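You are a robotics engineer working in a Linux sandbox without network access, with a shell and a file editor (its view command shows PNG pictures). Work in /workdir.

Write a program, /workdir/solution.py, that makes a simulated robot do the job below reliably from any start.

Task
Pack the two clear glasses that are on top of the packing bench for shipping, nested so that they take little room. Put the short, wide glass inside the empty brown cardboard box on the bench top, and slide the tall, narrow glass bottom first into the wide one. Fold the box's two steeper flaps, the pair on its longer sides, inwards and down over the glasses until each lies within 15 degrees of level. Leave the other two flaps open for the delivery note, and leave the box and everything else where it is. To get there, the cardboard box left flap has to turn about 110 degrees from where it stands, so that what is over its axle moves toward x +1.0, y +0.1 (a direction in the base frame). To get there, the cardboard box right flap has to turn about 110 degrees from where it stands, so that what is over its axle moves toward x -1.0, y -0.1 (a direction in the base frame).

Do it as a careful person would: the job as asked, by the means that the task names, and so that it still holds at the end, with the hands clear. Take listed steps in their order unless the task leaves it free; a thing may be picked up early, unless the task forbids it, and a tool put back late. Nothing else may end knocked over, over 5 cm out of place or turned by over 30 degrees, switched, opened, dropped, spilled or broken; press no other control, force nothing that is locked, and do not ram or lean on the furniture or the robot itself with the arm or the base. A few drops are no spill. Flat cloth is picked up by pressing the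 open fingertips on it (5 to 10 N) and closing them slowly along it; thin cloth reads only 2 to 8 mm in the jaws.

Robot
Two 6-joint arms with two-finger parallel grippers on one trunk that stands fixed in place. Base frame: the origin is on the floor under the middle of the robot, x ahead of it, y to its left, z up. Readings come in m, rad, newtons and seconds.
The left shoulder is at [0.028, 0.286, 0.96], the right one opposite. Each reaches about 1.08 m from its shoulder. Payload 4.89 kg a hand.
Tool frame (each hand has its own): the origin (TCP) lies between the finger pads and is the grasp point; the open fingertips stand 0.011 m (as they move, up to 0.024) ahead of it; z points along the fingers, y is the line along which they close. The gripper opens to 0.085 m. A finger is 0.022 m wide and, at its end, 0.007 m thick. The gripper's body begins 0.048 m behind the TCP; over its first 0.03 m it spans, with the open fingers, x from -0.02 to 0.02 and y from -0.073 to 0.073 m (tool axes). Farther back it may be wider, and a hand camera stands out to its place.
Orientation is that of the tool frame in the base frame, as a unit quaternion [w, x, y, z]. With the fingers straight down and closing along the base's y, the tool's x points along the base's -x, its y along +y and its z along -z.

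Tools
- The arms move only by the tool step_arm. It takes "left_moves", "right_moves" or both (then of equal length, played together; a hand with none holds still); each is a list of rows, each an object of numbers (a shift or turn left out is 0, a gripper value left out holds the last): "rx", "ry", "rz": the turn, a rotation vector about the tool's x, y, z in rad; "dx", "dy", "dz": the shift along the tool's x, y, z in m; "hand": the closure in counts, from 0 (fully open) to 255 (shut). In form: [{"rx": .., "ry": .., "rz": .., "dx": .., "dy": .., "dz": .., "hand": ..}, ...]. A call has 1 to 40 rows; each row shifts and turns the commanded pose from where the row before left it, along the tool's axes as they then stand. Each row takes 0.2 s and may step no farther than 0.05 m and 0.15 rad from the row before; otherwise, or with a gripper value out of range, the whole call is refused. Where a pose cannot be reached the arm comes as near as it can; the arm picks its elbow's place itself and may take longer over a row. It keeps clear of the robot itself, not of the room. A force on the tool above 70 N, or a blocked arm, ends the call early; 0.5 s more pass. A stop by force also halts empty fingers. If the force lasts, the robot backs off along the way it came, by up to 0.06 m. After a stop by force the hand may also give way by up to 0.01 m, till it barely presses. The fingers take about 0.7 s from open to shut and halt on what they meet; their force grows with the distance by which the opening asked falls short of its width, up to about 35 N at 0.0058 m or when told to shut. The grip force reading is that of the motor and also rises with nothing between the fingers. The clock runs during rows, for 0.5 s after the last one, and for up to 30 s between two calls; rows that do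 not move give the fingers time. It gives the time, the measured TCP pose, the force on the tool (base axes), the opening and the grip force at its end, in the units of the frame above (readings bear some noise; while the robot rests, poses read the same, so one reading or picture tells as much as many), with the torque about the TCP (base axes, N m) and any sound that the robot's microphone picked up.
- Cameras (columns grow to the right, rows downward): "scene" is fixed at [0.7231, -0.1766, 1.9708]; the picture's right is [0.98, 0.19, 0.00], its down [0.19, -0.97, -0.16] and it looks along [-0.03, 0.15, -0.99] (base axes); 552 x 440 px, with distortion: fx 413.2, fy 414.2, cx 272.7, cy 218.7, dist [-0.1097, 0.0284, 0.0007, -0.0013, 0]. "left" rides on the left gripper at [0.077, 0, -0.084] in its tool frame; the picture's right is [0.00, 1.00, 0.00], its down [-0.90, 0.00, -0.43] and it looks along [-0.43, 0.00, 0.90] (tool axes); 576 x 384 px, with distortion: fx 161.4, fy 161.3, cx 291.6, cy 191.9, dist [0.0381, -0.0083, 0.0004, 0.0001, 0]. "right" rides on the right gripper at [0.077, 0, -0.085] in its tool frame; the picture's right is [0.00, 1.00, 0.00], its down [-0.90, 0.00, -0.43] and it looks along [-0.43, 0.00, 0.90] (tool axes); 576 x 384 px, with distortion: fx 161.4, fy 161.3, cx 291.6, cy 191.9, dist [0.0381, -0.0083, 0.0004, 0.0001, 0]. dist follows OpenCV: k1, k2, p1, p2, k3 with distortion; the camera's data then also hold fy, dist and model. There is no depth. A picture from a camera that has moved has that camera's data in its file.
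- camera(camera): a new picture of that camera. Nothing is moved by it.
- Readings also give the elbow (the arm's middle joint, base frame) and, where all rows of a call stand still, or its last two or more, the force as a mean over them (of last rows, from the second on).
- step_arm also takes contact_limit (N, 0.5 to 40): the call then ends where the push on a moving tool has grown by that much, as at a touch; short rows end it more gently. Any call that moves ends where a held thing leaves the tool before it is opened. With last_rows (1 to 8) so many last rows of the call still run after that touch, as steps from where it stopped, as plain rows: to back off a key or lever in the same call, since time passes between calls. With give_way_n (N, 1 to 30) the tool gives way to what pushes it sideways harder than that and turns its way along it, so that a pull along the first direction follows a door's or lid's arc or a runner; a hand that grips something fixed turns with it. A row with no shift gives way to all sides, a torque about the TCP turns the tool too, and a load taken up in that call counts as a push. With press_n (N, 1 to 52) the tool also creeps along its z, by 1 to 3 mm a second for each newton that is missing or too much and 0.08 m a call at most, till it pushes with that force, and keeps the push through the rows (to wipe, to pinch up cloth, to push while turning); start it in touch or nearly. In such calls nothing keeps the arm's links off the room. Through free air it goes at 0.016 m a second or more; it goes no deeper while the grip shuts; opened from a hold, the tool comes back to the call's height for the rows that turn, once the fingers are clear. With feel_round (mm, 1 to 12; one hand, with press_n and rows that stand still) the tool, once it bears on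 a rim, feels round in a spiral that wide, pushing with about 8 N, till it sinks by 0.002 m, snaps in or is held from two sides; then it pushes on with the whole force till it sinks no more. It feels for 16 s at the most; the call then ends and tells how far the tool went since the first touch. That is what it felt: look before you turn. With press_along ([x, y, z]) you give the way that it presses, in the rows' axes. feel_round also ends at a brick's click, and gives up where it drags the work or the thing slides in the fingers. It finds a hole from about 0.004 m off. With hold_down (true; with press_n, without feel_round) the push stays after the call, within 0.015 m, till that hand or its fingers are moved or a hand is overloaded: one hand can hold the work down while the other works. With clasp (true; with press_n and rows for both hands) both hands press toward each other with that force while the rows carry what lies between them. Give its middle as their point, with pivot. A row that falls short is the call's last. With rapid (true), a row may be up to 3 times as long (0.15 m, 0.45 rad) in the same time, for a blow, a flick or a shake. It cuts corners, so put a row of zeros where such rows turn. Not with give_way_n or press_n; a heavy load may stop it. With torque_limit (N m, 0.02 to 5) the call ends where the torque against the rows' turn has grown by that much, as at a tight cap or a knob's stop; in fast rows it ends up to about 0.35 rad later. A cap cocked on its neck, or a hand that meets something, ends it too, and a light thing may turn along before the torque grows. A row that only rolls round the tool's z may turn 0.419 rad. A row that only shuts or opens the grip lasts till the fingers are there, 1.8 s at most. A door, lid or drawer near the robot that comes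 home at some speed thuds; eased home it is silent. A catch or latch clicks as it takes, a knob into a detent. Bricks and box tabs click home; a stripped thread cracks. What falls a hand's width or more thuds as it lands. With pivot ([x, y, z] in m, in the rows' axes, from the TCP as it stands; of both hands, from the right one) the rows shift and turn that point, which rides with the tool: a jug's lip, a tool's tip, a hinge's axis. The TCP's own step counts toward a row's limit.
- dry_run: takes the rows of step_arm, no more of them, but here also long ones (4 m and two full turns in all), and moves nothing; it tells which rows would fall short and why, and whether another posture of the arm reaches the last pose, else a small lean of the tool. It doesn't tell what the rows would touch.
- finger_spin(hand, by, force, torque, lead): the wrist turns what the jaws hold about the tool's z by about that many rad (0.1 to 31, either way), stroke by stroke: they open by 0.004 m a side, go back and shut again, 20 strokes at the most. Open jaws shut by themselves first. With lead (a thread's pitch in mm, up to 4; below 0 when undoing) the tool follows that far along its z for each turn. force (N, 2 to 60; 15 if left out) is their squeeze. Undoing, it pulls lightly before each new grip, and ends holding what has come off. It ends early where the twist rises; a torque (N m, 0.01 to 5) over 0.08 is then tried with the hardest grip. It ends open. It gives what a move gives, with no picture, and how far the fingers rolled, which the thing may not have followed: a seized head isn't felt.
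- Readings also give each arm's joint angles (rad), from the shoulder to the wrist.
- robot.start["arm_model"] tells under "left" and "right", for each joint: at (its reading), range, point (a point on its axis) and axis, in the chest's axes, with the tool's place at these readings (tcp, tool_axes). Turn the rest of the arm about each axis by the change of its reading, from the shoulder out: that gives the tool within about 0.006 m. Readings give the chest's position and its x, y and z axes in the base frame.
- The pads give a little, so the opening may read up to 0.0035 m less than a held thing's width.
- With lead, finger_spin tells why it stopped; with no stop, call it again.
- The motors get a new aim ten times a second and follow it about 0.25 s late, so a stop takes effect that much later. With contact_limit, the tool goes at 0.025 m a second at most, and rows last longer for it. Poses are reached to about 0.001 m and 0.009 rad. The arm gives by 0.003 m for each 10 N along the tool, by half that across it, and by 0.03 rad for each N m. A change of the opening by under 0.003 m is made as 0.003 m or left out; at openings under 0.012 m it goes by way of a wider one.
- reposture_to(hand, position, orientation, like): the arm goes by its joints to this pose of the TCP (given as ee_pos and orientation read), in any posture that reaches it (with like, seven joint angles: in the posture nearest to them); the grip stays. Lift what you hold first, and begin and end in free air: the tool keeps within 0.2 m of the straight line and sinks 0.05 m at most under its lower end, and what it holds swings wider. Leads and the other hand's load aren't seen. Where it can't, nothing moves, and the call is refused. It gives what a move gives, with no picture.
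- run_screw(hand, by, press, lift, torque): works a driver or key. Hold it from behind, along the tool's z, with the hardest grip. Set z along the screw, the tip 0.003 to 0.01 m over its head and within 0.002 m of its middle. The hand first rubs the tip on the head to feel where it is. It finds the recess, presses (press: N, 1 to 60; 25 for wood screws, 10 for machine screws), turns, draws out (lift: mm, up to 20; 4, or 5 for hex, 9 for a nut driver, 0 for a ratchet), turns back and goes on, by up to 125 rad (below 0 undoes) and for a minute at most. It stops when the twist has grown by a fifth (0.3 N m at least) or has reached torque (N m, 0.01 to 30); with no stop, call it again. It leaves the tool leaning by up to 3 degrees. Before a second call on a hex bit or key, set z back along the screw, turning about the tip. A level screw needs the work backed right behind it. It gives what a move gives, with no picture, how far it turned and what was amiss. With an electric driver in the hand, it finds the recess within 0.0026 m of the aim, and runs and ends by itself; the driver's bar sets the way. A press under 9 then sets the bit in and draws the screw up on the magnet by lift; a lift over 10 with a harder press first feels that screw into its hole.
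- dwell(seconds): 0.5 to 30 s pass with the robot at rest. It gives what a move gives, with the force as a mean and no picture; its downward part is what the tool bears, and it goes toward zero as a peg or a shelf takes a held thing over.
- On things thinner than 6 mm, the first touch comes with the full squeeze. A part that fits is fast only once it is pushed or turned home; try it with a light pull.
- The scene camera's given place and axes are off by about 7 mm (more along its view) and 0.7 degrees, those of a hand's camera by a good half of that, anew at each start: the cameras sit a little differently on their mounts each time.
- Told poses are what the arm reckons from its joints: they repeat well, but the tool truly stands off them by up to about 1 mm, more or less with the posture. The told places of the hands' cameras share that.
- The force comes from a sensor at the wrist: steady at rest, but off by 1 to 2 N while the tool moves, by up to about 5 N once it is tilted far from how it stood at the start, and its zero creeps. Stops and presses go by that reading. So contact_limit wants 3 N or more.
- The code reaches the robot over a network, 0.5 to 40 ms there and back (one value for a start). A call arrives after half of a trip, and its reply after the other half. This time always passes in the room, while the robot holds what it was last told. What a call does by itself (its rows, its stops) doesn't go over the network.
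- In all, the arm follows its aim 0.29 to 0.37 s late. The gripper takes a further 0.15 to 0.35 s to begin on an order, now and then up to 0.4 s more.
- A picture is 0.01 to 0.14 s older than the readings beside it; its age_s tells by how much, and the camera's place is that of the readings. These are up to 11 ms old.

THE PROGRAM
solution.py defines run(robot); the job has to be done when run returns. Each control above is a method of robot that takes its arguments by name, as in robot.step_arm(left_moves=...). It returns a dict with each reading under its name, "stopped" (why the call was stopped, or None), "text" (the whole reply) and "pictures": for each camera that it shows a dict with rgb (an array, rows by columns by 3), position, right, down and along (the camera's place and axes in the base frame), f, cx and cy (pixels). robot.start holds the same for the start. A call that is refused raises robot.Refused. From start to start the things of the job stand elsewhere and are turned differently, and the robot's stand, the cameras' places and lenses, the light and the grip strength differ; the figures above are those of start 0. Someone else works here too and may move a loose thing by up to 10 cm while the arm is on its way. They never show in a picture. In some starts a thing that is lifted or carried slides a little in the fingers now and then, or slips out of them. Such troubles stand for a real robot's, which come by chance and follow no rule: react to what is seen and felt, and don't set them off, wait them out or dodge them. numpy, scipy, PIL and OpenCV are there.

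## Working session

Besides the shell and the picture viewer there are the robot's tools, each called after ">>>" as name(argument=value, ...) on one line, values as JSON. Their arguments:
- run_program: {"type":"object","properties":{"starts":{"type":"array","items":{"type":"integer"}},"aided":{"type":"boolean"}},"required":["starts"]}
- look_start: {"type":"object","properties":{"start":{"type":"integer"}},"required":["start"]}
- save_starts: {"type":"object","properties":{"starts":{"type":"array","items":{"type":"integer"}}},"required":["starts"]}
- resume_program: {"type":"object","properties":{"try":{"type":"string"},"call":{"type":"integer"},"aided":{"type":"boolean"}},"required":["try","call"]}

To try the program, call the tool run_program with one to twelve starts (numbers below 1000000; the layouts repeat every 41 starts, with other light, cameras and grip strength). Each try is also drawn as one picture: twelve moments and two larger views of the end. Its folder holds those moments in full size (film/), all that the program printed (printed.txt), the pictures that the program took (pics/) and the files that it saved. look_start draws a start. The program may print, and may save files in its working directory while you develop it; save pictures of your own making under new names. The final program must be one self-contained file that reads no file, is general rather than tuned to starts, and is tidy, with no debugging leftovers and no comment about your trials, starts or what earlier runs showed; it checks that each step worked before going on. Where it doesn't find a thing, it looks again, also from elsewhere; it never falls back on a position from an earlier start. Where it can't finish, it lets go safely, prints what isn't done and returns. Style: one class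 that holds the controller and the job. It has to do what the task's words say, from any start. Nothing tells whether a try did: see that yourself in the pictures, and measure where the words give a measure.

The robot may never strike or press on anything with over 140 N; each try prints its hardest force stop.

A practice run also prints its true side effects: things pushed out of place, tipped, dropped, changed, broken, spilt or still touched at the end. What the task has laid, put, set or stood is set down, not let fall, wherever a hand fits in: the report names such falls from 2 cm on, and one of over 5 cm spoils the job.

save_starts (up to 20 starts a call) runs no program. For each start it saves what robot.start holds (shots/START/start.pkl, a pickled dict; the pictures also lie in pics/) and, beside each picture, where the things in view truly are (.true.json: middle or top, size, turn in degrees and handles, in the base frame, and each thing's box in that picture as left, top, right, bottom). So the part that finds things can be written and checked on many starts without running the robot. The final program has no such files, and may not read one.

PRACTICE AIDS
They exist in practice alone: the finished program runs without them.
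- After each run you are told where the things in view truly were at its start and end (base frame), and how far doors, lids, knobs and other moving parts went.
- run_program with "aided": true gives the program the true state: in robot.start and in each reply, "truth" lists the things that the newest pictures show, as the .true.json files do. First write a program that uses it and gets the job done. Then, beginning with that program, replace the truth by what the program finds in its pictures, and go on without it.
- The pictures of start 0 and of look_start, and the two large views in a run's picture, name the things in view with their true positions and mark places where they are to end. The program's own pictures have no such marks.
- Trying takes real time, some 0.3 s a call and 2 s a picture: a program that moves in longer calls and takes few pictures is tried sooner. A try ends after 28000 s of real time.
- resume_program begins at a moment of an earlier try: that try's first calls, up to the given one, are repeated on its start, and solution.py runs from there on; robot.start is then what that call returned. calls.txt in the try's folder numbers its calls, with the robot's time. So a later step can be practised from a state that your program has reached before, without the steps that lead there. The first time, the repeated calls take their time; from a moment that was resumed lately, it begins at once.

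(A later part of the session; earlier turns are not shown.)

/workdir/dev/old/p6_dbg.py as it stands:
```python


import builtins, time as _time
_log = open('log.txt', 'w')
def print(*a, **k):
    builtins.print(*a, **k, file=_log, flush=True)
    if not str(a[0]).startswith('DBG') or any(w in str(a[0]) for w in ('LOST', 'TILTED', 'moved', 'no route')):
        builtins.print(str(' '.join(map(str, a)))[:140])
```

```bash
cd /workdir; sed -n 420,860p dev/final.py
```

```text
            via = np.minimum(stances, onward[:, None]) - 0.005 * way[:, None]
            better = np.minimum(picks + 0.008, via.max(1)) + 0.1 * np.minimum(picks, AMPLE)
            if better.max() > values.max() + 0.006:
                values, relayed = better, spots[via.argmax(1)]
        best = np.unravel_index(values.argmax(), values.shape)
        if min(values[best], picks[best]) < -TIGHT:
            raise RuntimeError(f"no hand has room to move the {glass.name}")
        spot = None if relayed is None else relayed[best]
        return HANDS[best[0]], grips[best[1]], headings[best], spot

    def free_spots(self, glass):
        """The spots on the bench that are clear of the box and of the other glass."""
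        room = self.room_distance(self.spots + 0.05 * UP, (glass,))
        return self.spots[room > min(0.06, room.max() - 0.01)]

    def fold_poses(self, side, shapes, angles):
        """Tool poses that keep the shut fingers on a flap's outer face as it passes the angles.

        A shape holds three knots: the fingertip's place along and from the hinge, the
        fingers' lean towards x and y, and the camera's heading.
        """
        at = 2 * (angles[0] - angles) / (angles[0] - angles[-1])
        weights = np.maximum(1 - np.abs(at[:, None] - np.arange(3)), 0)
        blended = weights @ shapes.reshape(-1, 3, 5)
        along, reach, lean_x, lean_y, heading = np.moveaxis(blended, -1, 0)
        lean = Rotation.from_rotvec(vec(lean_y, -lean_x, 0).reshape(-1, 3)).as_matrix()
        axes = lean.reshape(*along.shape, 3, 3) @ self.tool_axes(heading, 0.0)
        across, hinge = self.box_axes(self.box)
        sin, cos = np.sin(angles)[:, None], np.cos(angles)[:, None]
        radial, normal = side * sin * across + cos * UP, side * cos * across - sin * UP
        tip = np.array([0, 0, self.fingertip(0) - 0.007])
        pads = self.tool_balls(0)[:PAD_BALLS]
        offsets = (pads[:, :3] - tip) @ np.swapaxes(axes, -1, -2)
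        off_edge = beyond(reach[..., None] + dot(offsets, radial[:, None]) - FLAP_LENGTH,
                          np.abs(along[..., None] + offsets @ hinge) - FLAP_HALF_WIDTH)
        bulge = np.sqrt(np.maximum(pads[:, 3] ** 2 - off_edge ** 2, 0))
        stand_off = bulge - dot(offsets, normal[:, None])
        stand_off = np.where(off_edge < pads[:, 3], stand_off, 0).max(-1) + 0.002
        contact = ([*self.box[:2], BOX_TOP] + side * HALF_U * across + along[..., None] * hinge
                   + reach[..., None] * radial + stand_off[..., None] * normal)
        inset = np.minimum.reduce([FLAP_LENGTH - reach, reach - 0.05,
                                   FLAP_HALF_WIDTH - np.abs(along)])
        return contact - turned(axes, tip), axes, inset, dot(axes[..., 2], normal)

    def plan_fold(self, hand, side):
        """The best stroke of this hand for folding a flap: its margin, positions and axes."""
        first = self.flaps[side] + np.radians(8)
        angles = np.linspace(first, FOLDED, 13)
        balls = self.tool_balls(0)
        folded = [-side] if self.flaps[-side] < FOLDED_ENOUGH else []
        allowance = np.where(np.arange(len(balls) + 13) < PAD_BALLS + 12, 0.014, 0.004)

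        def margins(shapes):
            position, axes, inset, hooking = self.fold_poses(side, shapes, angles)
            joints, spare = self.inverse(hand, position, axes)
            centres, radii = self.arm_balls(hand, joints, balls)
            own = self.flap_distance(centres, side, angles[:, None])
            for other in folded:
                own = np.minimum(own, self.flap_distance(centres, other, FOLDED))
            own += allowance - radii
            rest = self.room_distance(centres, (side, *folded)) - radii
            jump = np.abs(np.diff(joints, axis=1, prepend=joints[:, :1])).max(-1)
            return np.minimum.reduce([rest.min(-1), own[..., PAD_BALLS:].min(-1), inset,
                                      0.06 * (0.9 - hooking), 0.1 * (0.6 - jump),
                                      self.joint_margin(joints, spare)])

        def cost(shapes):
            margin = self.capped(margins(shapes))
            turning = np.abs(np.diff(shapes.reshape(-1, 3, 5)[..., 2:], axis=1)).sum((1, 2))
            leaning = np.abs(shapes.reshape(-1, 3, 5)[..., 2:4]).mean((1, 2))
            return -margin.min(-1) - 0.3 * margin.mean(-1) + 0.0005 * turning + 0.001 * leaning

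        knots = self.random.uniform([-0.11, 0.08, -0.3, -0.9, -np.pi],
                                    [0.11, 0.11, 1.0, 0.9, np.pi], (1500, 5))
        seeds = np.tile(knots, 3) * np.r_[np.ones(5), 0.8, 1, 0.8, 0.8, 1, 0.6, 0.9, 0.7, 0.6, 1]
        shape, _ = self.search(cost, seeds, np.tile([0.02, 0.008, 0.15, 0.15, 0.3], 3),
                               rounds=30, count=150, keep=12, shrink=0.93)
        position, axes, _, _ = self.fold_poses(side, shape[None], np.linspace(first, FOLDED, 39))
        return margins(shape[None]).min(), position[0], axes[0]

    # ---------------------------------------------------------------- motion

    def measured_pose(self, hand):
        w, x, y, z = self.state[hand + "_orientation"]
        return np.array(self.state[hand + "_ee_pos"]), Rotation.from_quat([x, y, z, w]).as_matrix()

    def gap(self, hand):
        gap = self.state[hand + "_finger_gap"]
        return 0 if gap < 0.005 else min(gap, OPEN_GAP)

    def send(self, hand, poses, **options):
        """Step through the poses, one row each; False if the robot stopped on the way."""
        for first in range(0, len(poses), 40):
            position, axes = self.aim[hand]
            rows = []
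            for next_position, next_axes in poses[first:first + 40]:
                step = (*(next_position - position) @ axes,
                        *Rotation.from_matrix(axes.T @ next_axes).as_rotvec())
                rows.append(dict(zip(("dx", "dy", "dz", "rx", "ry", "rz"), map(float, step))))
                position, axes = next_position, next_axes
            self.state = self.robot.step_arm(**{hand + "_moves": rows}, **options)
            read_position, read_axes = self.measured_pose(hand)
            shift = read_position - position
            turn = Rotation.from_matrix(axes.T @ read_axes).as_rotvec()
            astray = np.linalg.norm(shift) > 0.005 or np.linalg.norm(turn) > 0.03
            # Readings are noisy, so the aim only leans towards them unless the arm fell behind.
            position = position + shift * (1 if astray or self.state["stopped"] else 0.3)
            turn *= 1 if np.linalg.norm(turn) > 0.012 else 0.2
            self.aim[hand] = position, axes @ Rotation.from_rotvec(turn).as_matrix()
            if astray or self.state["stopped"]:
                return False
        return True

    def slide(self, hand, goal, step=0.01, **options):
        """Move the tool along a straight line without turning it, and come to rest."""
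        position, axes = self.aim[hand]
        points = np.linspace(position, goal, int(np.linalg.norm(goal - position) / step) + 2)
        return self.send(hand, [(point, axes) for point in (*points[1:], goal)], **options)

    def rise(self, hand, height):
        """Lift the tool straight up, as far as the arm reaches and has room."""
        position, axes = self.aim[hand]
        goals = position + np.linspace(0, height, 12)[:, None] * UP
        joints, spare = self.inverse(hand, goals, axes)
        clear = self.clearance(hand, joints, self.tool_balls(self.gap(hand), self.held), GLASSES)
        free = np.cumprod((spare > 0.002) & (clear > min(clear[0] - 0.004, 0)))
        return self.slide(hand, goals[max(free.sum() - 1, 0)])

    def follow(self, hand, path, clear):
        """Follow dense joint angles, the more slowly the nearer things are, and come to rest."""
        positions, axes, _ = self.forward(hand, path)
        pace = np.clip(0.6 * clear[1:], 0.01, 0.03 if self.held else 0.04)
        turns = Rotation.from_matrix(np.swapaxes(axes[:-1], 1, 2) @ axes[1:]).magnitude()
        rows = np.r_[0, np.cumsum(np.maximum.reduce(
            [np.linalg.norm(np.diff(positions, axis=0), axis=1) / pace, turns / 0.11,
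             np.abs(np.diff(path, axis=0)).max(1) / 0.12]) + 1e-9)]
        marks = np.r_[np.linspace(0, rows[-1], int(rows[-1]) + 2)[1:], rows[-1]]
        joints = vec(*(np.interp(marks, rows, angles) for angles in path.T))
        return self.send(hand, list(zip(*self.forward(hand, joints)[:2])))

    def travel(self, hand, goal, look_before=None):
        """Go to joint angles round all obstacles; False if that didn't come off.

        With look_before, pause that far from the goal and go on only if nothing has moved.
        """
        found = self.route(hand, goal, self.gap(hand))
        if found is None:
            return False
        path, clear = found
        if look_before is not None:
            positions = self.forward(hand, path)[0]
            far = np.flatnonzero(np.linalg.norm(positions - positions[-1], axis=1) > look_before)
            pause = far[-1] if len(far) else 0
            if pause > 0 and not self.follow(hand, path[:pause + 1], clear[:pause + 1]):
                return False
            if self.glance(hand):
                return False
            path, clear = path[pause:], clear[pause:]
        return self.follow(hand, path, clear)

    def set_fingers(self, hand, closure):
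        self.state = self.robot.step_arm(**{hand + "_moves": [{"hand": closure}]})

    def is_parked(self, hand):
        return np.abs(self.inverse(hand, *self.aim[hand])[0] - PARKED)[:5].max() < 0.05

    def park(self, hand):
        """Swing an arm out to its side, clear of the other arm and of the scene camera's view."""
        for _ in range(4):
            if self.is_parked(hand):
                return
            roll = self.inverse(hand, *self.aim[hand])[0][5]
            self.travel(hand, np.r_[PARKED[:5], np.clip(roll, -2.6, 2.6)])
        raise RuntimeError(f"the {hand} arm finds no way back to its side")

    def make_way(self, hand):
        self.park(HANDS[hand == HANDS[0]])

    # ---------------------------------------------------------------- pictures

    @staticmethod
    def contours(shade):
        """A picture's edges and its thin dark lines, as vectors at twice their normal's angle."""
        def slope(image, sigma, x, y):
            return ndimage.gaussian_filter(image, (sigma, sigma, 0), (y, x, 0), mode="nearest")

        x, y = slope(shade, 1.0, 1, 0), slope(shade, 1.0, 0, 1)
        tensor = cv2.GaussianBlur(vec(x * x - y * y, 2 * x * y, x * x + y * y).mean(2), (0, 0), 0.7)
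        contrast = np.sqrt(tensor[..., 2:]) + 1e-6
        edges = tensor[..., :2] / (contrast * (contrast + 0.02))

        grey = shade.mean(-1, keepdims=True)
        x, y, xx, yy, xy = (slope(grey, 1.2, *order)
                            for order in ((1, 0), (0, 1), (2, 0), (0, 2), (1, 1)))
        spread = np.hypot(xx - yy, 2 * xy) + 1e-9
        depth = np.maximum(xx + yy + spread - np.hypot(x, y), 0) / 2
        return edges, np.dstack([xx - yy, 2 * xy]) * depth / ((depth + 0.012) * spread)

    def view(self, camera, picture):
        """A picture made ready for fitting outlines to it, from the camera's corrected place."""
        shade = np.log(picture["rgb"].astype(np.float32) + 12)
        lens = tuple(map(float, (picture["f"], picture["fy"], picture["cx"], picture["cy"],
                                 *picture["dist"][:4])))
        view = View(camera, CAMERA_PLACE, CAMERA_AXES, lens, shade, *self.contours(shade))
        if camera == "scene":
            return view._replace(position=picture["position"] + self.scene_shift,
                                 axes=vec(picture["right"], picture["down"], picture["along"]))
        if self.gap(camera) > OPEN_GAP - 0.001:
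            self.calibrate(view)
        position, axes = self.measured_pose(camera)
        return view._replace(position=position + axes @ self.mount[camera], axes=axes @ CAMERA_AXES)

    def look(self, camera):
        return self.view(camera, self.robot.camera(camera=camera)["pictures"][camera])

    @staticmethod
    def project(view, points):
        local = (points - view.position).astype(np.float32) @ view.axes.astype(np.float32)
        depth = np.maximum(local[..., 2], 1e-3)
        x, y = local[..., 0] / depth, local[..., 1] / depth
        fx, fy, cx, cy, k1, k2, p1, p2 = view.lens
        square = np.minimum(x * x + y * y, 5)
        gain = 1 + square * (k1 + k2 * square) + 2 * (p1 * y + p2 * x).clip(-0.01, 0.01)
        return fx * (x * gain + p2 * square) + cx, fy * (y * gain + p1 * square) + cy

    def match(self, view, field, curves):
        """How well a contour in the picture runs along each segment of the curves (-1 to 1)."""
        x, y = self.project(view, curves)
        dx, dy = np.diff(x), np.diff(y)
        middles = vec(x[..., 1:] - dx / 2, y[..., 1:] - dy / 2).reshape(len(curves), -1, 2)
        found = cv2.remap(field, middles, None, cv2.INTER_LINEAR).reshape(*dx.shape, 2)
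        return ((found[..., 0] * (dy * dy - dx * dx) - 2 * found[..., 1] * dx * dy)
                / (dx * dx + dy * dy + 1e-6))

    def fit(self, score, field, blur, candidates, spread):
        """The best candidate and its score: sifted on the blurred field, refined on the sharp."""
        soft = cv2.GaussianBlur(field, (0, 0), blur)
        scores = np.concatenate([score(soft, candidates[first:first + 4000])
                                 for first in range(0, len(candidates), 4000)])
        best, cost = self.search(lambda trials: -score(field, trials),
                                 candidates[np.argsort(-scores)[:30]], spread, count=120)
        return best, -cost

    def calibrate(self, view):
        """Find where a hand's camera sits on its mount from the outlines of the open pads."""
        x, y, back, tip = 0.0108, 0.0427, -0.027, 0.0086
        side = np.array([(x, y + 0.006, back), (x, y, back), (x, y, tip), (-x, y, tip),
                         (-x, y, back)])
        front = np.array([(x, y, tip), (x, y + 0.006, tip), (x, y + 0.006, back)])
        edges = np.concatenate([np.linspace(line[:-1], line[1:], 9, axis=1)
                                for line in (side, front)])
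        edges = np.concatenate([edges, edges * [1, -1, 1]])

        def score(field, shifts):
            return self.match(view, field, edges - shifts[:, None, None]).mean((1, 2))

        self.pad_edges[view.camera].append(view.edges)
        shift, _ = self.fit(score, np.mean(self.pad_edges[view.camera], 0), 1.5,
                            grid(*[np.linspace(-0.014, 0.014, 21)] * 3), 0.001)
        self.mount[view.camera] = CAMERA_PLACE + shift

    def visible(self, view, points, boards):
        """Which points are in the picture, behind none of the boards, the arms and their load."""
        x, y = self.project(view, points)
        height, width = view.shade.shape[:2]
        shown = (x > 1) & (x < width - 2) & (y > 1) & (y < height - 2)
        rays = points - view.position
        lengths = np.linalg.norm(rays, axis=-1)
        for corner, corner_a, corner_b in boards[:, [0, 1, 3]]:
            a, b = corner_a - corner, corner_b - corner
            share = (corner - view.position) @ np.cross(a, b) / (rays @ np.cross(a, b) + 1e-12)
            hit = view.position + share[..., None] * rays - corner
            within = (np.abs(vec(hit @ a / (a @ a), hit @ b / (b @ b)) - 0.5) < 0.5).all(-1)
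            shown &= ~(within & (share > 0) & ((1 - share) * lengths > 0.008))
        for hand in HANDS:
            joints = self.inverse(hand, *self.aim[hand])[0]
            balls = self.tool_balls(self.gap(hand), self.held)
            centres, radii = self.arm_balls(hand, joints, balls)
            centres = centres - view.position
            along = unit(rays) @ centres.T
            shown &= ~((along > 0.04) & (along < lengths[..., None])
                       & (dot(centres, centres) - along ** 2 < radii ** 2)).any(-1)
        return shown

    # ---------------------------------------------------------------- seeing the box

    @staticmethod
    def board(out, hinge, half_width, angle, length):
        """Corners, in the box's axes, of a board that leans outward by an angle from a hinge."""
        along = half_width * np.cross(UP, out)
        tip = hinge + length * (np.sin(angle) * out + np.cos(angle) * UP)
        return np.array([hinge - along, tip - along, tip + along, hinge + along])

    def flap_board(self, side, angle):
        out = vec(side, 0, 0)
        return self.board(out, HALF_U * out + BOX_TOP * UP, FLAP_HALF_WIDTH, angle, FLAP_LENGTH)

    def boards(self):
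        """The steep flaps, the shallow flaps and the four walls."""
        shallow = [self.board(out, HALF_V * out + (BOX_TOP + 0.004) * UP, HALF_U - 0.0015, SHALLOW,
                              FLAP_LENGTH) for out in vec(0, SIDES, 0)]
        walls = [self.board(out, reach * out + BOX_TOP * UP, width, np.pi, BOX_TOP - BENCH_TOP)
                 for outs, reach, width in ((vec(SIDES, 0, 0), HALF_U, HALF_V),
                                            (vec(0, SIDES, 0), HALF_V, HALF_U)) for out in outs]
        steep = [self.flap_board(side, self.flaps[side]) for side in SIDES]
        return np.array(steep + shallow + walls)

    @staticmethod
    def outlines(boards, steps):
        """Points along each board's edges; the hinge comes last."""
        return np.linspace(boards, np.roll(boards, -1, -2), steps + 1, axis=-2)

    @staticmethod
    def middles(curves):
        return (curves[..., 1:, :] + curves[..., :-1, :]) / 2

    def placed(self, boxes, points):
        """Points given in the box's axes, in the base frame for each pose of the box."""
        across, along = self.box_axes(boxes)
        axes = np.stack(np.broadcast_arrays(across, along, UP), -2)
        moved = points.reshape(-1, 3) @ axes + (boxes * [1, 1, 0])[..., None, :]
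        return moved.reshape(*boxes.shape[:-1], *points.shape)

    def find_box(self, view, middle, span):
        """The pose of the box, within a span of the middle, that fits its flaps' outlines best."""
        edges = self.outlines(self.boards()[:4], 4)
        steps = (np.arange(-reach, reach, 0.0125) for reach in span)
        poses = middle + grid(*steps, np.radians(np.arange(-90, 90, 5)))

        def score(field, boxes):
            return self.match(view, field, self.placed(boxes, edges)).mean((1, 2, 3))

        blur = 0.0042 * view.lens[0] / max(view.position[2] - BOX_TOP, 0.1)
        return self.fit(score, view.edges, blur, poses, np.array([0.008, 0.008, 0.05]))[0]

    def fit_box(self, view, guess):
        """A pose of the box refined by all its edges in view, or None if they don't bear it out."""
        boards = self.boards()
        edges = self.outlines(boards, 8)
        edges = np.concatenate([*edges[:4], *edges[4:6, :3], edges[6:, 1]])
        points = self.placed(guess, self.middles(edges))
        shown = self.visible(view, points, self.placed(guess, boards))
        if shown.sum() < 80:
            return None

        def score(field, boxes):
            return self.match(view, field, self.placed(boxes, edges))[:, shown].mean(-1)

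        near = grid(*[np.linspace(-0.028, 0.028, 15)] * 2, np.linspace(-0.06, 0.06, 5))
        box, value = self.fit(score, view.edges, 1.5, guess + near, np.array([0.003, 0.003, 0.02]))
        return box if value > BOX_SEEN else None

    def flap_angle(self, side, views):
        """The angle at which a steep flap shows its outline and, within it, plain cardboard."""
        angles = np.radians(np.arange(-93, 66, 1.0))
        boards = self.placed(self.box, np.array([self.flap_board(side, angle) for angle in angles]))
        edges = self.outlines(boards, 10)[:, :3]
        shares = grid(np.linspace(0.1, 0.9, 13), np.linspace(0.1, 0.9, 7))
        face = boards[:, :1] + shares @ (boards[:, [1, 3]] - boards[:, :1])
        others = np.delete(self.placed(self.box, self.boards()), SIDES.index(side), 0)
        outline, outline_count, marks, face_count = 0, 10, 0, 1
        for view in views:
            shown = self.visible(view, self.middles(edges), others)
            bare = self.visible(view, face, others)
            soft = cv2.GaussianBlur(view.edges, (0, 0), 1.2)
            outline += (self.match(view, soft, edges) * shown).sum((1, 2))
            images = view.shade.mean(-1), np.linalg.norm(view.edges, axis=-1)
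            shade, contrast = (cv2.remap(image, *self.project(view, face), cv2.INTER_LINEAR)
                               for image in images)
            usual = (shade * bare).sum(1) / np.maximum(bare.sum(1), 1)
            marks += ((np.abs(shade - usual[:, None]) + contrast) * bare).sum(1)
            outline_count += shown.sum((1, 2))
            face_count += bare.sum(1)
        return angles[(outline / outline_count - marks / face_count).argmax()]

    # ---------------------------------------------------------------- seeing the glasses

    @staticmethod
    def ring(radius, height, steps=48):
        angles = np.linspace(0, 2 * np.pi, steps + 1)
        return vec(radius * np.cos(angles), radius * np.sin(angles), height)

    def in_box(self, points):
        u, v, _ = self.box_coordinates(points)
        return (np.abs(u) < HALF_U) & (np.abs(v) < HALF_V)

    def standing(self, glass, places):
        """The glass's foot points at these places: on the bench, in the box, or nested."""
        feet = vec(places[..., 0], places[..., 1], BENCH_TOP)
        feet[..., 2] = np.where(self.in_box(feet), BOX_FLOOR, BENCH_TOP)
        if glass is TALL and WIDE in self.feet:
            nested = np.linalg.norm((feet - self.feet[WIDE])[..., :2], axis=-1) < WIDE.radius
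            feet[..., 2] += NESTED_RISE * (nested & self.in_box(feet))
        return feet

    def find_glass(self, view, glass, middle, span):
        """The foot point, within a span of the middle, whose rim fits best, and its score.

        A rim is mostly a dark line against the bench, and mostly an edge in the dim box.
        """
        rim = self.ring(glass.rim, glass.height)
        pixel = np.linalg.norm(middle + glass.height * UP - view.position) / view.lens[0]
        steps = (np.arange(-reach, reach, min(1.6 * pixel, 0.004)) for reach in span)
        feet = self.standing(glass, middle[:2] + grid(*steps))
        if glass not in self.boxed:
            feet = feet[~self.in_box(feet)]
        for other, foot in self.feet.items():
            if other is not glass:
                apart = np.linalg.norm((feet - foot)[:, :2], axis=-1)
                feet = feet[(apart > 0.05) | (apart < NESTED_OFFSET) & self.in_box(foot)]
        if len(feet) == 0:
            return middle, 0

        def score(field, trials):
            rims, share = trials[:, None] + rim, np.where(self.in_box(trials), 0.7, 0.3)
            return (share * self.match(view, field[..., :2], rims).mean(-1)
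                    + (1 - share) * self.match(view, field[..., 2:], rims).mean(-1))

        foot, value = self.fit(score, np.dstack([view.edges, view.lines]), 0.7, feet,
                               np.array([pixel, pixel, 0]))
        return foot, value

    def find_lying(self, view, glass, middle, span):
        """The x, y and mouth's heading at which a glass on its side fits best, and its score."""
        heel_radius, heel_height = glass.heel
        half = glass.height / 2
        ends = np.array([self.ring(0.83 * glass.radius, -half, 16), self.ring(glass.rim, half, 16)])
        sides = vec(np.outer(SIDES, np.linspace(heel_radius, glass.rim, 7)), 0,
                    np.linspace(heel_height - half, half, 7))

        def score(field, poses):
            centres = vec(poses[:, 0], poses[:, 1], BENCH_TOP + glass.radius)
            along = vec(np.cos(poses[:, 2]), np.sin(poses[:, 2]), 0)
            across = unit(np.cross(along, centres - view.position))
            axes = np.stack([across, np.cross(along, across), along], 1)[:, None]
            flanks = self.match(view, field, centres[:, None, None] + sides @ axes).mean(-1)
            rings = self.match(view, field, centres[:, None, None] + ends @ axes).mean(-1)
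            return 0.3 * flanks.min(-1) + 0.2 * flanks.mean(-1) + 0.5 * rings.mean(-1)

        field, spread = 0.4 * view.edges + 0.6 * view.lines, np.array([0.002, 0.002, 0.05])
        steps = (np.arange(-reach, reach, 0.005) for reach in span)
```

```bash
cd /workdir; sed -n 860,1282p dev/final.py
```

```text
        steps = (np.arange(-reach, reach, 0.005) for reach in span)
        poses = grid(*steps, np.radians(np.arange(0, 180, 9)))
        pose, _ = self.fit(score, field, 1.0, middle * [1, 1, 0] + poses, spread)
        either_way = grid(*[np.linspace(-0.008, 0.008, 9)] * 2, [0, np.pi])
        pose, value = self.fit(score, field, 0.5, pose + either_way, spread)
        return pose, value

    def fit_held(self, view):
        """The held glass in its hand's view: x and z of its rim's middle, and its tilt.

        The last such pose stands unless another fits clearly better.
        """
        view = view._replace(position=self.mount[view.camera], axes=CAMERA_AXES)
        glass, tilt, foot = self.held
        rings = np.array([self.ring(glass.rim, 0), self.ring(*glass.heel) - glass.height * UP])

        def score(field, poses):
            x, z, lean = poses.T[..., None, None]
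            across, aside, up = np.moveaxis(rings, -1, 0)
            points = vec(x + across * np.cos(lean) + up * np.sin(lean), aside,
                         z + across * np.sin(lean) - up * np.cos(lean))
            return (self.match(view, field[..., :2], points).mean(-1) @ [0.4, 0.2]
                    + 0.4 * self.match(view, field[..., 2:], points[:, 0]).mean(-1)
                    - 1.5 * (poses[:, 2] - tilt) ** 2)

        x, _, z = foot + glass.height * self.upright(tilt)
        near = grid(np.arange(-0.012, 0.0121, 0.0015), np.arange(-0.009, 0.027, 0.0015),
                    np.radians(np.arange(-12, 13, 3)))
        field = np.dstack([view.edges, view.lines])
        spread = np.array([0.001, 0.001, 0.03])
        pose, value = self.fit(score, field, 0.7, [x, z, tilt] + near, spread)
        if self.held_pose is None:
            return pose
        clearly_better = value > max(GLASS_SEEN, score(field, self.held_pose[None])[0] + 0.14)
        return pose if clearly_better else self.held_pose

    def map_bench(self, scene):
        """Note the spots where the bench is bare for a glass's width and more all round."""
        x, y = (np.arange(middle - reach, middle + reach, 0.01)
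                for middle, reach in zip(BENCH_MIDDLE, BENCH_SPAN))
        cells = vec(x[:, None], y, BENCH_TOP)
        colour = cv2.remap(cv2.GaussianBlur(scene.shade, (0, 0), 1), *self.project(scene, cells),
                           cv2.INTER_LINEAR)
        boards = self.placed(self.box, self.boards())
        shown = self.visible(scene, cells, boards) & ~self.in_box(cells)
        to_glass = np.min([np.linalg.norm(cells - foot, axis=-1) for foot in self.feet.values()], 0)
        colour -= np.median(colour[to_glass < 0.09], 0)
        brightness = colour.mean(-1)
        tint = np.linalg.norm(colour - brightness[..., None], axis=-1)
        bare = shown & (tint < 0.09) & (brightness > -0.7) & (brightness < 0.4) | (to_glass < 0.065)
        roomy = ndimage.distance_transform_edt(np.pad(bare, 1))[1:-1, 1:-1] > 5.5
        self.spots = np.vstack([cells[::3, ::3][roomy[::3, ::3]], *self.feet.values()])

    # ---------------------------------------------------------------- keeping track

    def tour(self):
        """Views of the bench from one place after another, the scene camera's first."""
        for hand in HANDS:
            self.park(hand)
        yield self.look("scene")
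        for hand, x, y, heading in VANTAGES:
            self.make_way(hand)
            middle = BENCH_MIDDLE if self.box is None else self.box
            joints, spare = self.inverse(hand, vec(middle[0] + x, middle[1] + y, VANTAGE_HEIGHT),
                                         self.tool_axes(heading, VANTAGE_TILT))
            if self.joint_margin(joints, spare) > 0 and self.travel(hand, joints):
                yield self.look(hand)

    def locate_box(self):
        """Find the box, measure it with a hand's camera, and correct the scene camera by that."""
        in_scene = None
        for view in self.tour():
            box = None if self.box is None else self.fit_box(view, self.box)
            if box is None:
                box = self.fit_box(view, self.find_box(view, BENCH_MIDDLE * [1, 1, 0], BENCH_SPAN))
            if box is None:
                continue
            self.box = box
            if view.camera == "scene":
                in_scene = box
                continue
            if in_scene is not None and np.linalg.norm((box - in_scene)[:2]) < 0.04:
                self.scene_shift = (box - in_scene) * [1, 1, 0]
            return
        raise RuntimeError("the box can't be seen")

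    def locate_glasses(self):
        """Find the glasses whose places aren't known, the plainer one first."""
        views = []
        for view in self.tour():
            views.append(view)
            while len(self.feet) < len(GLASSES):
                found = {glass: self.find_glass(view, glass, BENCH_MIDDLE, BENCH_SPAN)
                         for glass in GLASSES if glass not in self.feet}
                glass = max(found, key=lambda each: found[each][1])
                if found[glass][1] < GLASS_FOUND:
                    break
                self.feet[glass] = found[glass][0]
            if len(self.feet) == len(GLASSES):
                if self.first_scene is None:
                    self.first_scene = views[0]
                    self.map_bench(self.first_scene)
                return
        raise RuntimeError("a glass can't be seen standing anywhere")

    def locate_fallen(self):
        """A missing glass and its pose if it seems to lie on its side, else None.

        It is faint then, so it is sought in what has darkened since the first scene picture.
        """
        scene = next(self.tour())
        edges, lines = self.contours(5 * np.minimum(scene.shade - self.first_scene.shade, 0.03))
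        for glass in (each for each in GLASSES if each not in self.feet):
            lying, score = self.find_lying(scene._replace(edges=edges, lines=lines), glass,
                                           BENCH_MIDDLE, BENCH_SPAN)
            rival = self.find_glass(scene, glass, BENCH_MIDDLE, BENCH_SPAN)[1]
            if score - LYING_FOUND > max(rival - GLASS_FOUND, 0):
                return glass, lying
        return None

    def box_drift(self, box):
        """How far a corner of the box moves, at most, if the box is taken to be here instead."""
        return np.linalg.norm((box - self.box)[:2]) + 0.16 * abs(box[2] - self.box[2])

    def track_box(self, near, scene):
        """Refine the box's pose, or find it again if it was moved; True if it changed much."""
        for view in (near, scene):
            box = self.fit_box(view, self.box)
            drift = np.inf if box is None else self.box_drift(box)
            if drift < 0.018:
                if view is near:
                    self.box = box
                return view is near and drift > 0.005
        for view in (scene, near):
            box = self.fit_box(view, self.find_box(view, self.box, (0.12, 0.12)))
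            if box is not None:
                for glass in [each for each, foot in self.feet.items() if self.in_box(foot)]:
                    self.forget(glass)
                self.box = box
                return True
        return False

    def track_glass(self, glass, near, scene):
        """Check a standing glass, and seek it if its place is empty; True if it is elsewhere."""
        known = self.feet[glass]
        rim = known + self.ring(glass.rim, glass.height)
        boards = self.placed(self.box, self.boards())
        looks = [(view, 0.02, GLASS_SEEN) for view in (near, scene)
                 if self.visible(view, rim, boards).mean() > 0.6]
        if looks:
            looks += [(view, 0.12, GLASS_FOUND) for view in (scene, near)]
        for view, span, wanted in looks:
            foot, score = self.find_glass(view, glass, known, (span, span))
            if score < wanted:
                continue
            elsewhere = np.linalg.norm((foot - known)[:2]) > (0.01 if view is near else 0.014)
            if elsewhere or (view is near and glass not in self.measured):
                self.feet[glass] = foot
                self.measured.discard(glass)
            return elsewhere
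        return False

    def track_held(self, view):
        """Follow the held glass if it has slid or turned in the fingers; True if it has."""
        pose = self.fit_held(view)
        (x, z, turn), self.held_pose = pose - self.held_pose, pose
        glass, tilt, foot = self.held
        top = foot + glass.height * self.upright(tilt) + [x, 0, z]
        self.held = Grip(glass, tilt + turn, top - glass.height * self.upright(tilt + turn))
        return np.linalg.norm(self.held.foot - foot) > 0.003

    def glance(self, hand):
        """Check on everything by a hand's camera and the scene's; True if plans are out of date."""
        near, scene = self.look(hand), self.look("scene")
        changes = [self.track_box(near, scene)]
        if not self.is_nested():
            changes += [self.track_glass(glass, near, scene) for glass in list(self.feet)]
        if self.held is not None and self.held_pose is not None:
            changes.append(self.track_held(near))
        return any(changes)

    def measure(self, hand, glass):
        """Measure a glass from just above it; False if it isn't about where it should be."""
        known = self.feet[glass]
        for _ in range(2):
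            foot, score = self.find_glass(self.look(hand), glass, known, (0.02, 0.02))
            if score > GLASS_SEEN:
                self.feet[glass] = foot
                self.measured.add(glass)
                return np.linalg.norm(foot - known) < 0.012
            self.rise(hand, 0.035)
        if not self.track_glass(glass, self.look(hand), self.look("scene")):
            self.forget(glass)
        return False

    def forget(self, glass):
        self.feet.pop(glass, None)
        self.measured.discard(glass)

    # ---------------------------------------------------------------- the job

    def holds(self, hand, glass):
        return abs(self.state[hand + "_finger_gap"] - 2 * glass.radius) < 0.006

    def is_nested(self):
        """Whether the tall glass stands in the wide one, and that in the box."""
        return (len(self.feet) == len(GLASSES) and self.in_box(self.feet[WIDE])
                and np.linalg.norm((self.feet[TALL] - self.feet[WIDE])[:2]) < NESTED_OFFSET)

    def is_packed(self, glass):
        """Whether a close look found the glass in its place; the wide one must admit the tall."""
        if glass not in self.measured or not self.in_box(self.feet[glass]):
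            return False
        if glass is TALL or self.is_nested():
            return self.is_nested()
        grips = [self.grip_at(TALL, tilt) for tilt in TILTS]
        return any(self.targets(hand, grips)[1].max() > TIGHT for hand in HANDS)

    def hover(self, hand, position, axes, look_before=None, rise=HOVER):
        """Travel to just above a tool pose; False if that didn't come off."""
        self.make_way(hand)
        return self.travel(hand, self.inverse(hand, position + rise * UP, axes)[0], look_before)

    def take(self, hand, grip, position, axes):
        """Go down to a tool pose, grip the glass there and lift it; False if it wasn't gripped."""
        line_up = np.linspace(self.aim[hand][0], position + HOVER * UP, 4)[[1, 2, 3, 3]]
        if (self.send(hand, [(point, axes) for point in line_up])
                and self.slide(hand, position, 0.005, contact_limit=TOUCH)):
            self.set_fingers(hand, SHUT)
        if not self.holds(hand, grip.glass):
            self.let_go(hand)
            return False
        self.held, self.held_pose = grip, None
        if grip.glass in self.feet and grip.tilt > LOW_CAMERA:
            self.held_pose = self.fit_held(self.look(hand))
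        self.forget(grip.glass)
        self.rise(hand, HOVER)
        return True

    def let_go(self, hand):
        self.held = None
        self.set_fingers(hand, OPEN)
        self.rise(hand, HOVER)

    def set_down(self, hand):
        """Lower the held glass right where it is, till it touches, and let go of it."""
        if self.holds(hand, self.held.glass):
            self.slide(hand, self.aim[hand][0] - 0.4 * UP, 0.004, contact_limit=TOUCH)
        self.let_go(hand)

    def destination(self, hand, spot):
        """Foot point and heading for the held glass: in the box, or on the bench near a spot."""
        glass = self.held.glass
        if spot is None and (glass is WIDE or WIDE in self.feet and self.in_box(self.feet[WIDE])):
            feet, margins, headings = self.targets(hand, [self.held])
            if margins.max() > 0:
                return feet[margins.argmax()], headings[margins.argmax(), 0]
        spots = self.free_spots(glass)
        margins, headings = self.stances(hand, [self.held], spots)
        way = np.linalg.norm(spots - (self.aim[hand][0] if spot is None else spot), axis=1)
        best = (np.minimum(margins[:, 0], ROOMY) - 0.03 * way).argmax()
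        return spots[best], headings[best, 0]

    def lower(self, hand, position, leeway):
        """Feel the way down to a tool position; True if the load comes to rest about there."""
        above = self.aim[hand][0]
        if self.slide(hand, position + 0.015 * UP, 0.005, contact_limit=TOUCH):
            self.slide(hand, position - 0.018 * UP, 0.002, contact_limit=TOUCH)
        height = self.aim[hand][0][2] - position[2]
        if -leeway / 2 < height < leeway:
            return True
        self.slide(hand, above)
        return False

    def note_slip(self, hand):
        """The glass has slipped out: get clear of it and look for it under the hand."""
        position, axes = self.aim[hand]
        glass, below, self.held = self.held.glass, position + axes @ self.held.foot, None
        self.feet[glass] = self.standing(glass, below)
        self.rise(hand, 0.03)
        self.set_fingers(hand, OPEN)
        self.measure(hand, glass)

    def put(self, hand, spot):
        """Carry the held glass into the box, or to a spot on the bench, and set it down.

        If it won't go into the box, it is set on the bench, to be taken afresh.
        """
        glass, misses = self.held.glass, 0
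        for attempt in range(14):
            if not self.holds(hand, glass):
                return self.note_slip(hand)
            if spot is None and (misses > 1 or attempt > 8):
                spot = self.aim[hand][0]
                self.measured.clear()
            foot, heading = self.destination(hand, spot)
            position, axes = self.grip_pose(self.held, foot, heading)
            if not self.in_box(foot):
                rise, pause, leeway = HOVER, 0.1, 0.032
            elif glass is WIDE:
                rise, pause, leeway = HOVER, 0.22, 0.016
            else:
                rise, pause, leeway = self.nesting_rise(), 0.16, 0.016
            arrived = self.hover(hand, position, axes, pause, rise)
            if self.in_box(self.aim[hand][0]):
                self.boxed.add(glass)
            if not arrived or self.glance(hand):
                continue
            if self.lower(hand, position, leeway) and self.holds(hand, glass):
                self.feet[glass] = foot
                self.let_go(hand)
                self.measure(hand, glass)
                return
            misses += 1
        self.set_down(hand)

    def lay_down(self, hand):
        """Lay the held glass on an open part of the bench, turned so that it can be stood up."""
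        glass = self.held.glass
        spots = self.free_spots(glass)
        openness = (np.linalg.norm(spots[:, None] - spots, axis=-1) < 0.1).sum(1)
        spots = spots[np.argsort(-openness)[:12]]
        poses = vec(spots[:, :1], spots[:, 1:2], HEADINGS).reshape(-1, 3)
        margins = [self.stroke_margin(hand, grip, *self.lying_grip_pose(grip, poses))
                   for grip in (self.held, self.grip_at(glass, *LYING_GRIPS[0]))]
        position, axes = self.lying_grip_pose(self.held, poses[np.min(margins, 0).argmax()])
        self.hover(hand, position, axes)
        self.set_down(hand)

    def rescue(self, glass, lying):
        """Stand up a lying glass, or lay it where that can be done; False if it can't be had."""
        for index, shape in enumerate(np.repeat(LYING_GRIPS, 2, axis=0)):
            grip, expected = self.grip_at(glass, *shape), lying
            position, axes = self.lying_grip_pose(grip, lying)
            margin, hand = max((self.stroke_margin(each, grip, position[None], axes)[0], each)
                               for each in HANDS)
            if margin < 0 or not self.hover(hand, position, axes):
                continue
            lying, score = self.find_lying(self.look(hand), glass, lying, (0.03, 0.03))
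            if score < LYING_SEEN:
                return False
            x, y, turn = lying - expected
            if (np.hypot(x, y) < 0.015 and np.cos(turn) > 0.993
                    and self.take(hand, grip, *self.lying_grip_pose(grip, lying))):
                if index < 2:
                    self.put(hand, self.aim[hand][0])
                else:
                    self.lay_down(hand)
                return True
        return False

    def pack(self):
        """Put the wide glass into the box and the tall one into the wide one."""
        self.locate_glasses()
        for _ in range(20):
            if len(self.feet) < len(GLASSES):
                fallen = self.locate_fallen()
                if fallen is not None and self.rescue(*fallen):
                    continue
                self.locate_glasses()
            glass = next((each for each in GLASSES if not self.is_packed(each)), None)
            if glass is None:
                return
            hand, grip, heading, spot = self.plan_transfer(glass)
            if (self.hover(hand, *self.grip_pose(grip, self.feet[glass], heading), 0.11)
                    and self.measure(hand, glass) and not self.is_packed(glass)
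                    and self.take(hand, grip, *self.grip_pose(grip, self.feet[glass], heading))):
                self.put(hand, spot)
        raise RuntimeError("the glasses couldn't be brought to their places")

    def fold(self, side):
        """Push a steep flap in and down with the shut fingers until it is seen to lie level."""
        for _ in range(8):
            plans = {hand: self.plan_fold(hand, side) for hand in HANDS}
            merits = [min(plans[each][0], 0.02) - 0.002 * self.is_parked(each) for each in HANDS]
            hand = HANDS[np.argmax(merits)]
            margin, positions, axes = plans[hand]
            stroke = self.inverse(hand, positions, axes)[0]
            self.make_way(hand)
            if self.gap(hand) > 0:
                self.set_fingers(hand, SHUT)
            if margin < -TIGHT or not self.travel(hand, stroke[0], 0.1):
                continue
            self.follow(hand, stroke, np.zeros(len(stroke)))
            self.flaps[side] = FOLDED
            self.rise(hand, 0.05)
            views = self.look(hand), self.look("scene")
            self.track_box(*views)
            self.flaps[side] = self.flap_angle(side, views)
            if self.flaps[side] < FOLDED_ENOUGH:
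                return
        raise RuntimeError("a steep flap doesn't come to lie level")

    def withdraw(self):
        """Set down what a hand still holds, and get both hands clear as far as that goes."""
        for hand in HANDS:
            with suppress(RuntimeError, self.robot.Refused):
                if self.held is not None and self.holds(hand, self.held.glass):
                    self.set_down(hand)
                self.park(hand)

    def run(self):
        steps = ["packing the glasses", "folding the near flap", "folding the far flap",
                 "moving the hands clear"]
        try:
            for hand in HANDS:
                self.view(hand, self.state["pictures"][hand])
            self.locate_box()
            self.pack()
            steps.pop(0)
            for side in sorted(SIDES, key=lambda each: each * np.cos(self.box[2])):
                self.fold(side)
                steps.pop(0)
            for hand in HANDS:
                self.park(hand)
            print("Done: the glasses are nested in the box and both steep flaps lie level.")
        except (RuntimeError, self.robot.Refused) as trouble:
            print(f"Stopped because {trouble}. Not done: {', '.join(steps)}.")
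            self.withdraw()


def run(robot):
    GlassPacker(robot).run()
```

```bash
cd /workdir; ls runs | tail -15; cat runs/017_start100/log.txt | cut -c1-220 | head -120; cat dev/p6_dbg.py
```

```text
016_start44
016_start45
016_start47
016_start51
016_start54
017_start100
017_start101
017_start86
017_start88
017_start90
017_start92
017_start93
017_start95
017_start96
017_start98
DBG  route right clear [190.7 115.  115. ]
DBG   send right 12 t 3.4 [ 0.1 -0.2 -0.5] [ 0.8 -0.3 -0.3] [0.6, 0.2, -0.1] 0.0851  []
DBG  route left clear [153.1 115.  115. ]
DBG   send left 13 t 6.8 [ 0.1 -0.5 -0.6] [-0.2  2.5 -1.7] [-0.2, -0.1, 0.0] 0.0851  []
DBG   look 1 scene tour<locate_box
DBG    box scene 161 0.67 [0.7868 0.0349 1.0748]
DBG  route right clear [115.  110.5 110.5]
DBG   send right 18 t 12.0 [-0.2 -0.3 -0. ] [-6.5 -4.4 -1.2] [-0.8, -0.4, -0.6] 0.0851  []
DBG   look 2 right tour<locate_box
DBG    box right 175 0.62 [0.7868 0.0269 1.0753]
DBG  route right clear [106.1 106.1 115. ]
DBG   send right 15 t 16.0 [ 0.3  0.3 -0.8] [-0.4  3.4  0.2] [0.4, 0.4, 0.3] 0.0851  []
DBG   look 3 scene tour<locate_glasses
DBG    glass scene short 0.28 0.65 [ 0.9242 -0.3017  0.82  ]
DBG    glass scene tall  0.28 0.73 [ 0.7034 -0.3462  0.82  ]
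DBG    glass scene short 0.28 0.65 [ 0.9242 -0.3017  0.82  ]
DBG transfer short wide glass right tilt 15.0 value 0.0124 pick 0.0292 relay None
DBG  route right clear [115.   17.4  17.4]
DBG   send right 16 t 24.3 [-0.2  0.5 -0.8] [1.7 2.6 5. ] [0.2, -0.1, 0.1] 0.0851  []
DBG   look 4 right glance<travel
DBG   look 5 scene glance<travel
DBG    box scene 161 0.67 [0.7871 0.0269 1.0743]
DBG    glass right short 0.02 0.81 [ 0.9229 -0.3061  0.82  ]
DBG   send right 6 t 26.4 [0.4 0.3 0.4] [ 1.4 -3.8  3.2] [-0.1, 0.0, 0.3] 0.0851  []
DBG   look 6 right measure<pack
DBG    glass right short 0.02 0.84 [ 0.9231 -0.3058  0.82  ]
DBG   send right 4 t 28.0 [ 0.2 -0.6 -0. ] [ 3.4 -3.4  3.5] [0.5, -0.2, 0.4] 0.0851  []
DBG   send right 11 t 30.9 [0.7 0.2 1.1] [ 2.7 -2.7  2.8] [0.1, -0.4, 0.4] 0.0851  []
DBG   look 7 right take<pack
DBG    held 0.64 [-1.3  1.6  2.4] False
DBG   send right 6 t 34.6 [ 0.8  0.1 -0.2] [ 0.5 -2.6  0. ] [0.1, -0.6, -2.8] 0.0787  []
DBG  destination 0.0124 [-0.024  0.033 -0.167]
DBG  route right clear [35.  25.4 25.4]
DBG   send right 34 t 42.8 [-0.9  0.  -0.9] [-4.7 -1.  -2.7] [-0.1, -0.6, -2.6] 0.0787  []
DBG   look 8 right glance<travel
DBG   look 9 scene glance<travel
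DBG    box right 120 0.65 [0.7858 0.0257 1.0759]
DBG    glass right tall  0.02 0.69 [ 0.6993 -0.3516  0.82  ]
DBG    held 0.65 [-1.7 -0.  -1.4] 0.04
DBG   send right 11 t 45.9 [-0.1 -0.   0.5] [-1.  -5.1 -3.3] [0.7, 0.2, -2.5] 0.0787  []
DBG   look 10 right glance<put
DBG   look 11 scene glance<put
DBG    box scene 123 0.63 [0.7868 0.0273 1.0757]
DBG    glass scene tall  0.02 0.72 [ 0.7035 -0.3464  0.82  ]
DBG    held 0.59 [-1.8  0.4 -0.5] 0.08
DBG   send right 8 t 48.5 [-0.5 -0.2 -0.1] [-0.8 -4.1 -2.6] [1.0, 0.5, -2.9] 0.0787  []
DBG   send right 18 t 51.1 [-0.2 -0.7 18.8] [ 1.6 -5.  -1.8] [0.3, 0.5, -2.2] 0.0787 stopped in row 10 (right hand): the force on the tool changed by as much as was asked; the commanded pose now  []
DBG  touch at 0.0007799635696376095
DBG   send right 6 t 54.0 [-0.9  0.3 -0.1] [ 1.  -3.9  0.5] [0.1, -0.2, -0.1] 0.0851  []
DBG   look 12 right measure<put
DBG    glass right short 0.02 0.67 [0.7477 0.021  0.826 ]
DBG transfer tall narrow glass right tilt 10.0 value 0.0237 pick 0.0374 relay None
DBG  route right clear [18.  18.  26.6]
DBG   send right 20 t 59.3 [-0.4 -0.3  0.5] [ 2.  -1.4  1.1] [0.4, 0.4, -0.2] 0.0851  []
DBG   look 13 right glance<travel
DBG   look 14 scene glance<travel
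DBG    box scene 161 0.65 [0.7888 0.0305 1.0774]
DBG    glass right tall  0.02 0.72 [ 0.6995 -0.3513  0.82  ]
DBG    glass scene short 0.02 0.52 [0.753  0.0243 0.826 ]
DBG   send right 5 t 61.2 [ 0.2 -0.4  0.3] [ 1.  -0.8 -1.5] [0.3, 0.1, -0.2] 0.0851  []
DBG   look 15 right measure<pack
DBG    glass right tall  0.02 0.82 [ 0.7003 -0.352   0.82  ]
DBG   send right 4 t 62.9 [ 0.  -0.1  0.5] [ 1.  -0.8 -1.5] [0.5, 0.0, -0.2] 0.0851  []
DBG   send right 11 t 65.7 [-0.3 -0.   0.3] [ 0.8 -0.7 -1.2] [-0.1, 0.5, -0.5] 0.0851  []
DBG   look 16 right take<pack
DBG    held 0.65 [-0.5  1.2  1.1] False
DBG   send right 6 t 69.7 [-0.6  0.4  0.9] [ 0.6 -0.5 -1. ] [0.3, 0.5, -3.2] 0.0627  []
DBG  destination 0.0237 [-0.022  0.031 -0.155]
DBG  route right clear [35. 17. 17.]
DBG   send right 27 t 76.1 [0.4 0.3 0.5] [-0.9 -0.5  3.2] [0.5, -0.9, -1.4] 0.0627  []
DBG   look 17 right glance<travel
DBG   look 18 scene glance<travel
DBG    box right 115 0.58 [0.7886 0.0285 1.0801]
DBG    glass scene short 0.02 0.4 [ 7.589e-01 -4.000e-04  8.260e-01]
DBG    glass scene short 0.12 0.4 [ 7.589e-01 -5.000e-04  8.260e-01]
DBG    glass right short 0.12 0.37 [0.7752 0.0458 0.826 ]
DBG    held 0.69 [-0.6  1.   0.5] 0.01
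DBG   send right 8 t 78.8 [-0.5  0.5  0.3] [0.6 1.2 5.8] [0.3, 0.0, -1.2] 0.0627  []
DBG   look 19 right glance<put
DBG   look 20 scene glance<put
DBG    box right 91 0.66 [0.7863 0.0302 1.0759]
DBG    held 0.57 [-0.5  1.2 -0. ] 0.03
DBG   send right 18 t 83.3 [ 0.1 -0.9  0.7] [-0.3  2.3 -4.3] [0.0, -0.5, -1.0] 0.0627  []
DBG   send right 18 t 86.0 [-0.3 -0.2 18.5] [-0.2  1.9 -3.4] [0.8, -0.4, -1.9] 0.0627 stopped in row 11 (right hand): the force on the tool changed by as much as was asked; the commanded pose now  []
DBG  touch at 0.0005464007869039333
DBG   send right 6 t 89.3 [-0.2 -0.2  0. ] [-0.2  1.5 -2.7] [0.2, -0.1, 0.0] 0.0851  []
DBG   look 21 right measure<put
DBG    glass right tall  0.02 0.69 [0.7475 0.0205 0.838 ]
DBG fold -1 right {'right': np.float64(0.0344), 'left': np.float64(0.0306)}
DBG  route right clear [11.2 11.2 12.5]
DBG   send right 17 t 97.6 [ 0.2 -0.4 -0.8] [-2.   0.6  3.3] [-0.2, -1.0, 0.2] 0.0  []
DBG   look 22 right glance<travel
DBG   look 23 scene glance<travel
DBG    box right 82 0.63 [0.7868 0.0274 1.0827]
DBG   send right 12 t 100.9 [0.  0.3 0. ] [1.2 4.5 2.1] [-1.2, -1.9, -2.0] 0.0  []
DBG   send right 21 t 105.7 [-0.5  0.8  0.3] [-1.7 -0.6  1.2] [-0.4, -0.8, -0.1] 0.0  []
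DBG   send right 7 t 107.8 [ 0.2 -0.   0.3] [-1.3 -0.4  0.9] [-0.4, -0.4, -0.9] 0.0  []
DBG   look 24 right fold<run
DBG   look 25 scene fold<run
DBG    box right 100 0.69 [0.787  0.0298 1.0806]
DBG flaps {-1: np.float64(-87.0), 1: np.float64(25.0)}
DBG fold 1 left {'right': np.float64(0.0122), 'left': np.float64(0.0337)}
DBG  route right clear [ 50.1  50.1 115. ]
DBG   send right 20 t 113.9 [ 0.4 -0.1  0.2] [-3.5 -1.2 -2.9] [0.5, 0.4, -0.1] 0.0  []
DBG  route left clear [115.1  12.4  12.4]
DBG   send left 17 t 120.3 [ 0.1 -0.4 -1.1] [1.9 3.3 0.6] [0.6, -1.1, 0.7] 0.0  []
DBG   look 26 left glance<travel
DBG   look 27 scene glance<travel
DBG    box left 114 0.71 [0.7879 0.0291 1.0799]
DBG   send left 6 t 122.4 [ 0.1 -0.5  0.4] [ 5.5 -3.1 -4.8] [1.1, -0.8, 0.2] 0.0  []
DBG   send left 21 t 127.2 [-0.5 -0.2  0. ] [ 3.6  3.1 -3.7] [0.7, -0.8, 0.8] 0.0  ['heard: thud']
DBG   send left 7 t 129.2 [-0.   0.1 -0.4] [ 2.9  2.5 -2.9] [0.6, -1.1, -0.3] 0.0  []
DBG   look 28 left fold<run
DBG   look 29 scene fold<run
DBG    box left 101 0.7 [0.7877 0.0285 1.0809]
DBG flaps {-1: np.float64(-87.0), 1: np.float64(-86.0)}
DBG  route left clear [ 47.9  45.8 115. ]
DBG   send left 20 t 134.5 [1.  0.4 0.8] [ 1.3 -1.8  4.7] [0.1, 0.1, 0.0] 0.0  []
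Done: the glasses are nested in the box and both steep flaps lie level.


import builtins, pickle as _pickle
_log = open('log.txt', 'w')
def print(*a, **k):
    builtins.print(*a, **k, file=_log, flush=True)
    if not str(a[0]).startswith('DBG') or any(w in str(a[0]) for w in ('LOST', 'slid', 'moved', 'no route')):
        builtins.print(str(' '.join(map(str, a)))[:140])
def _look(self, camera):
    import sys
    reply = self.robot.camera(camera=camera)
    self.count = getattr(self, 'count', 0) + 1
    pic = dict(reply['pictures'][camera]); pic['rgb'] = cv2.imencode('.png', pic['rgb'])[1]
    tag = sys._getframe(1).f_code.co_name + '<' + sys._getframe(2).f_code.co_name
    _pickle.dump(dict(name=camera, pic=pic, truth=reply.get('truth'), state={k: v for k, v in self.state.items() if k != 'pictures'}, aim=self.aim,
                     held=None if self.held is None else (self.held.glass.name, self.held.tilt, self.held.foot), tag=tag,
                     est=dict(box=self.box, flaps=self.flaps, feet={g.name: f for g, f in self.feet.items()}, mount=self.mount, shift=self.scene_shift)), open(f'snap{self.count:03d}_{camera}.pkl', 'wb'))
    print('DBG   look', self.count, camera, tag)
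    return self.view(camera, reply['pictures'][camera])
GlassPacker.look = _look
```

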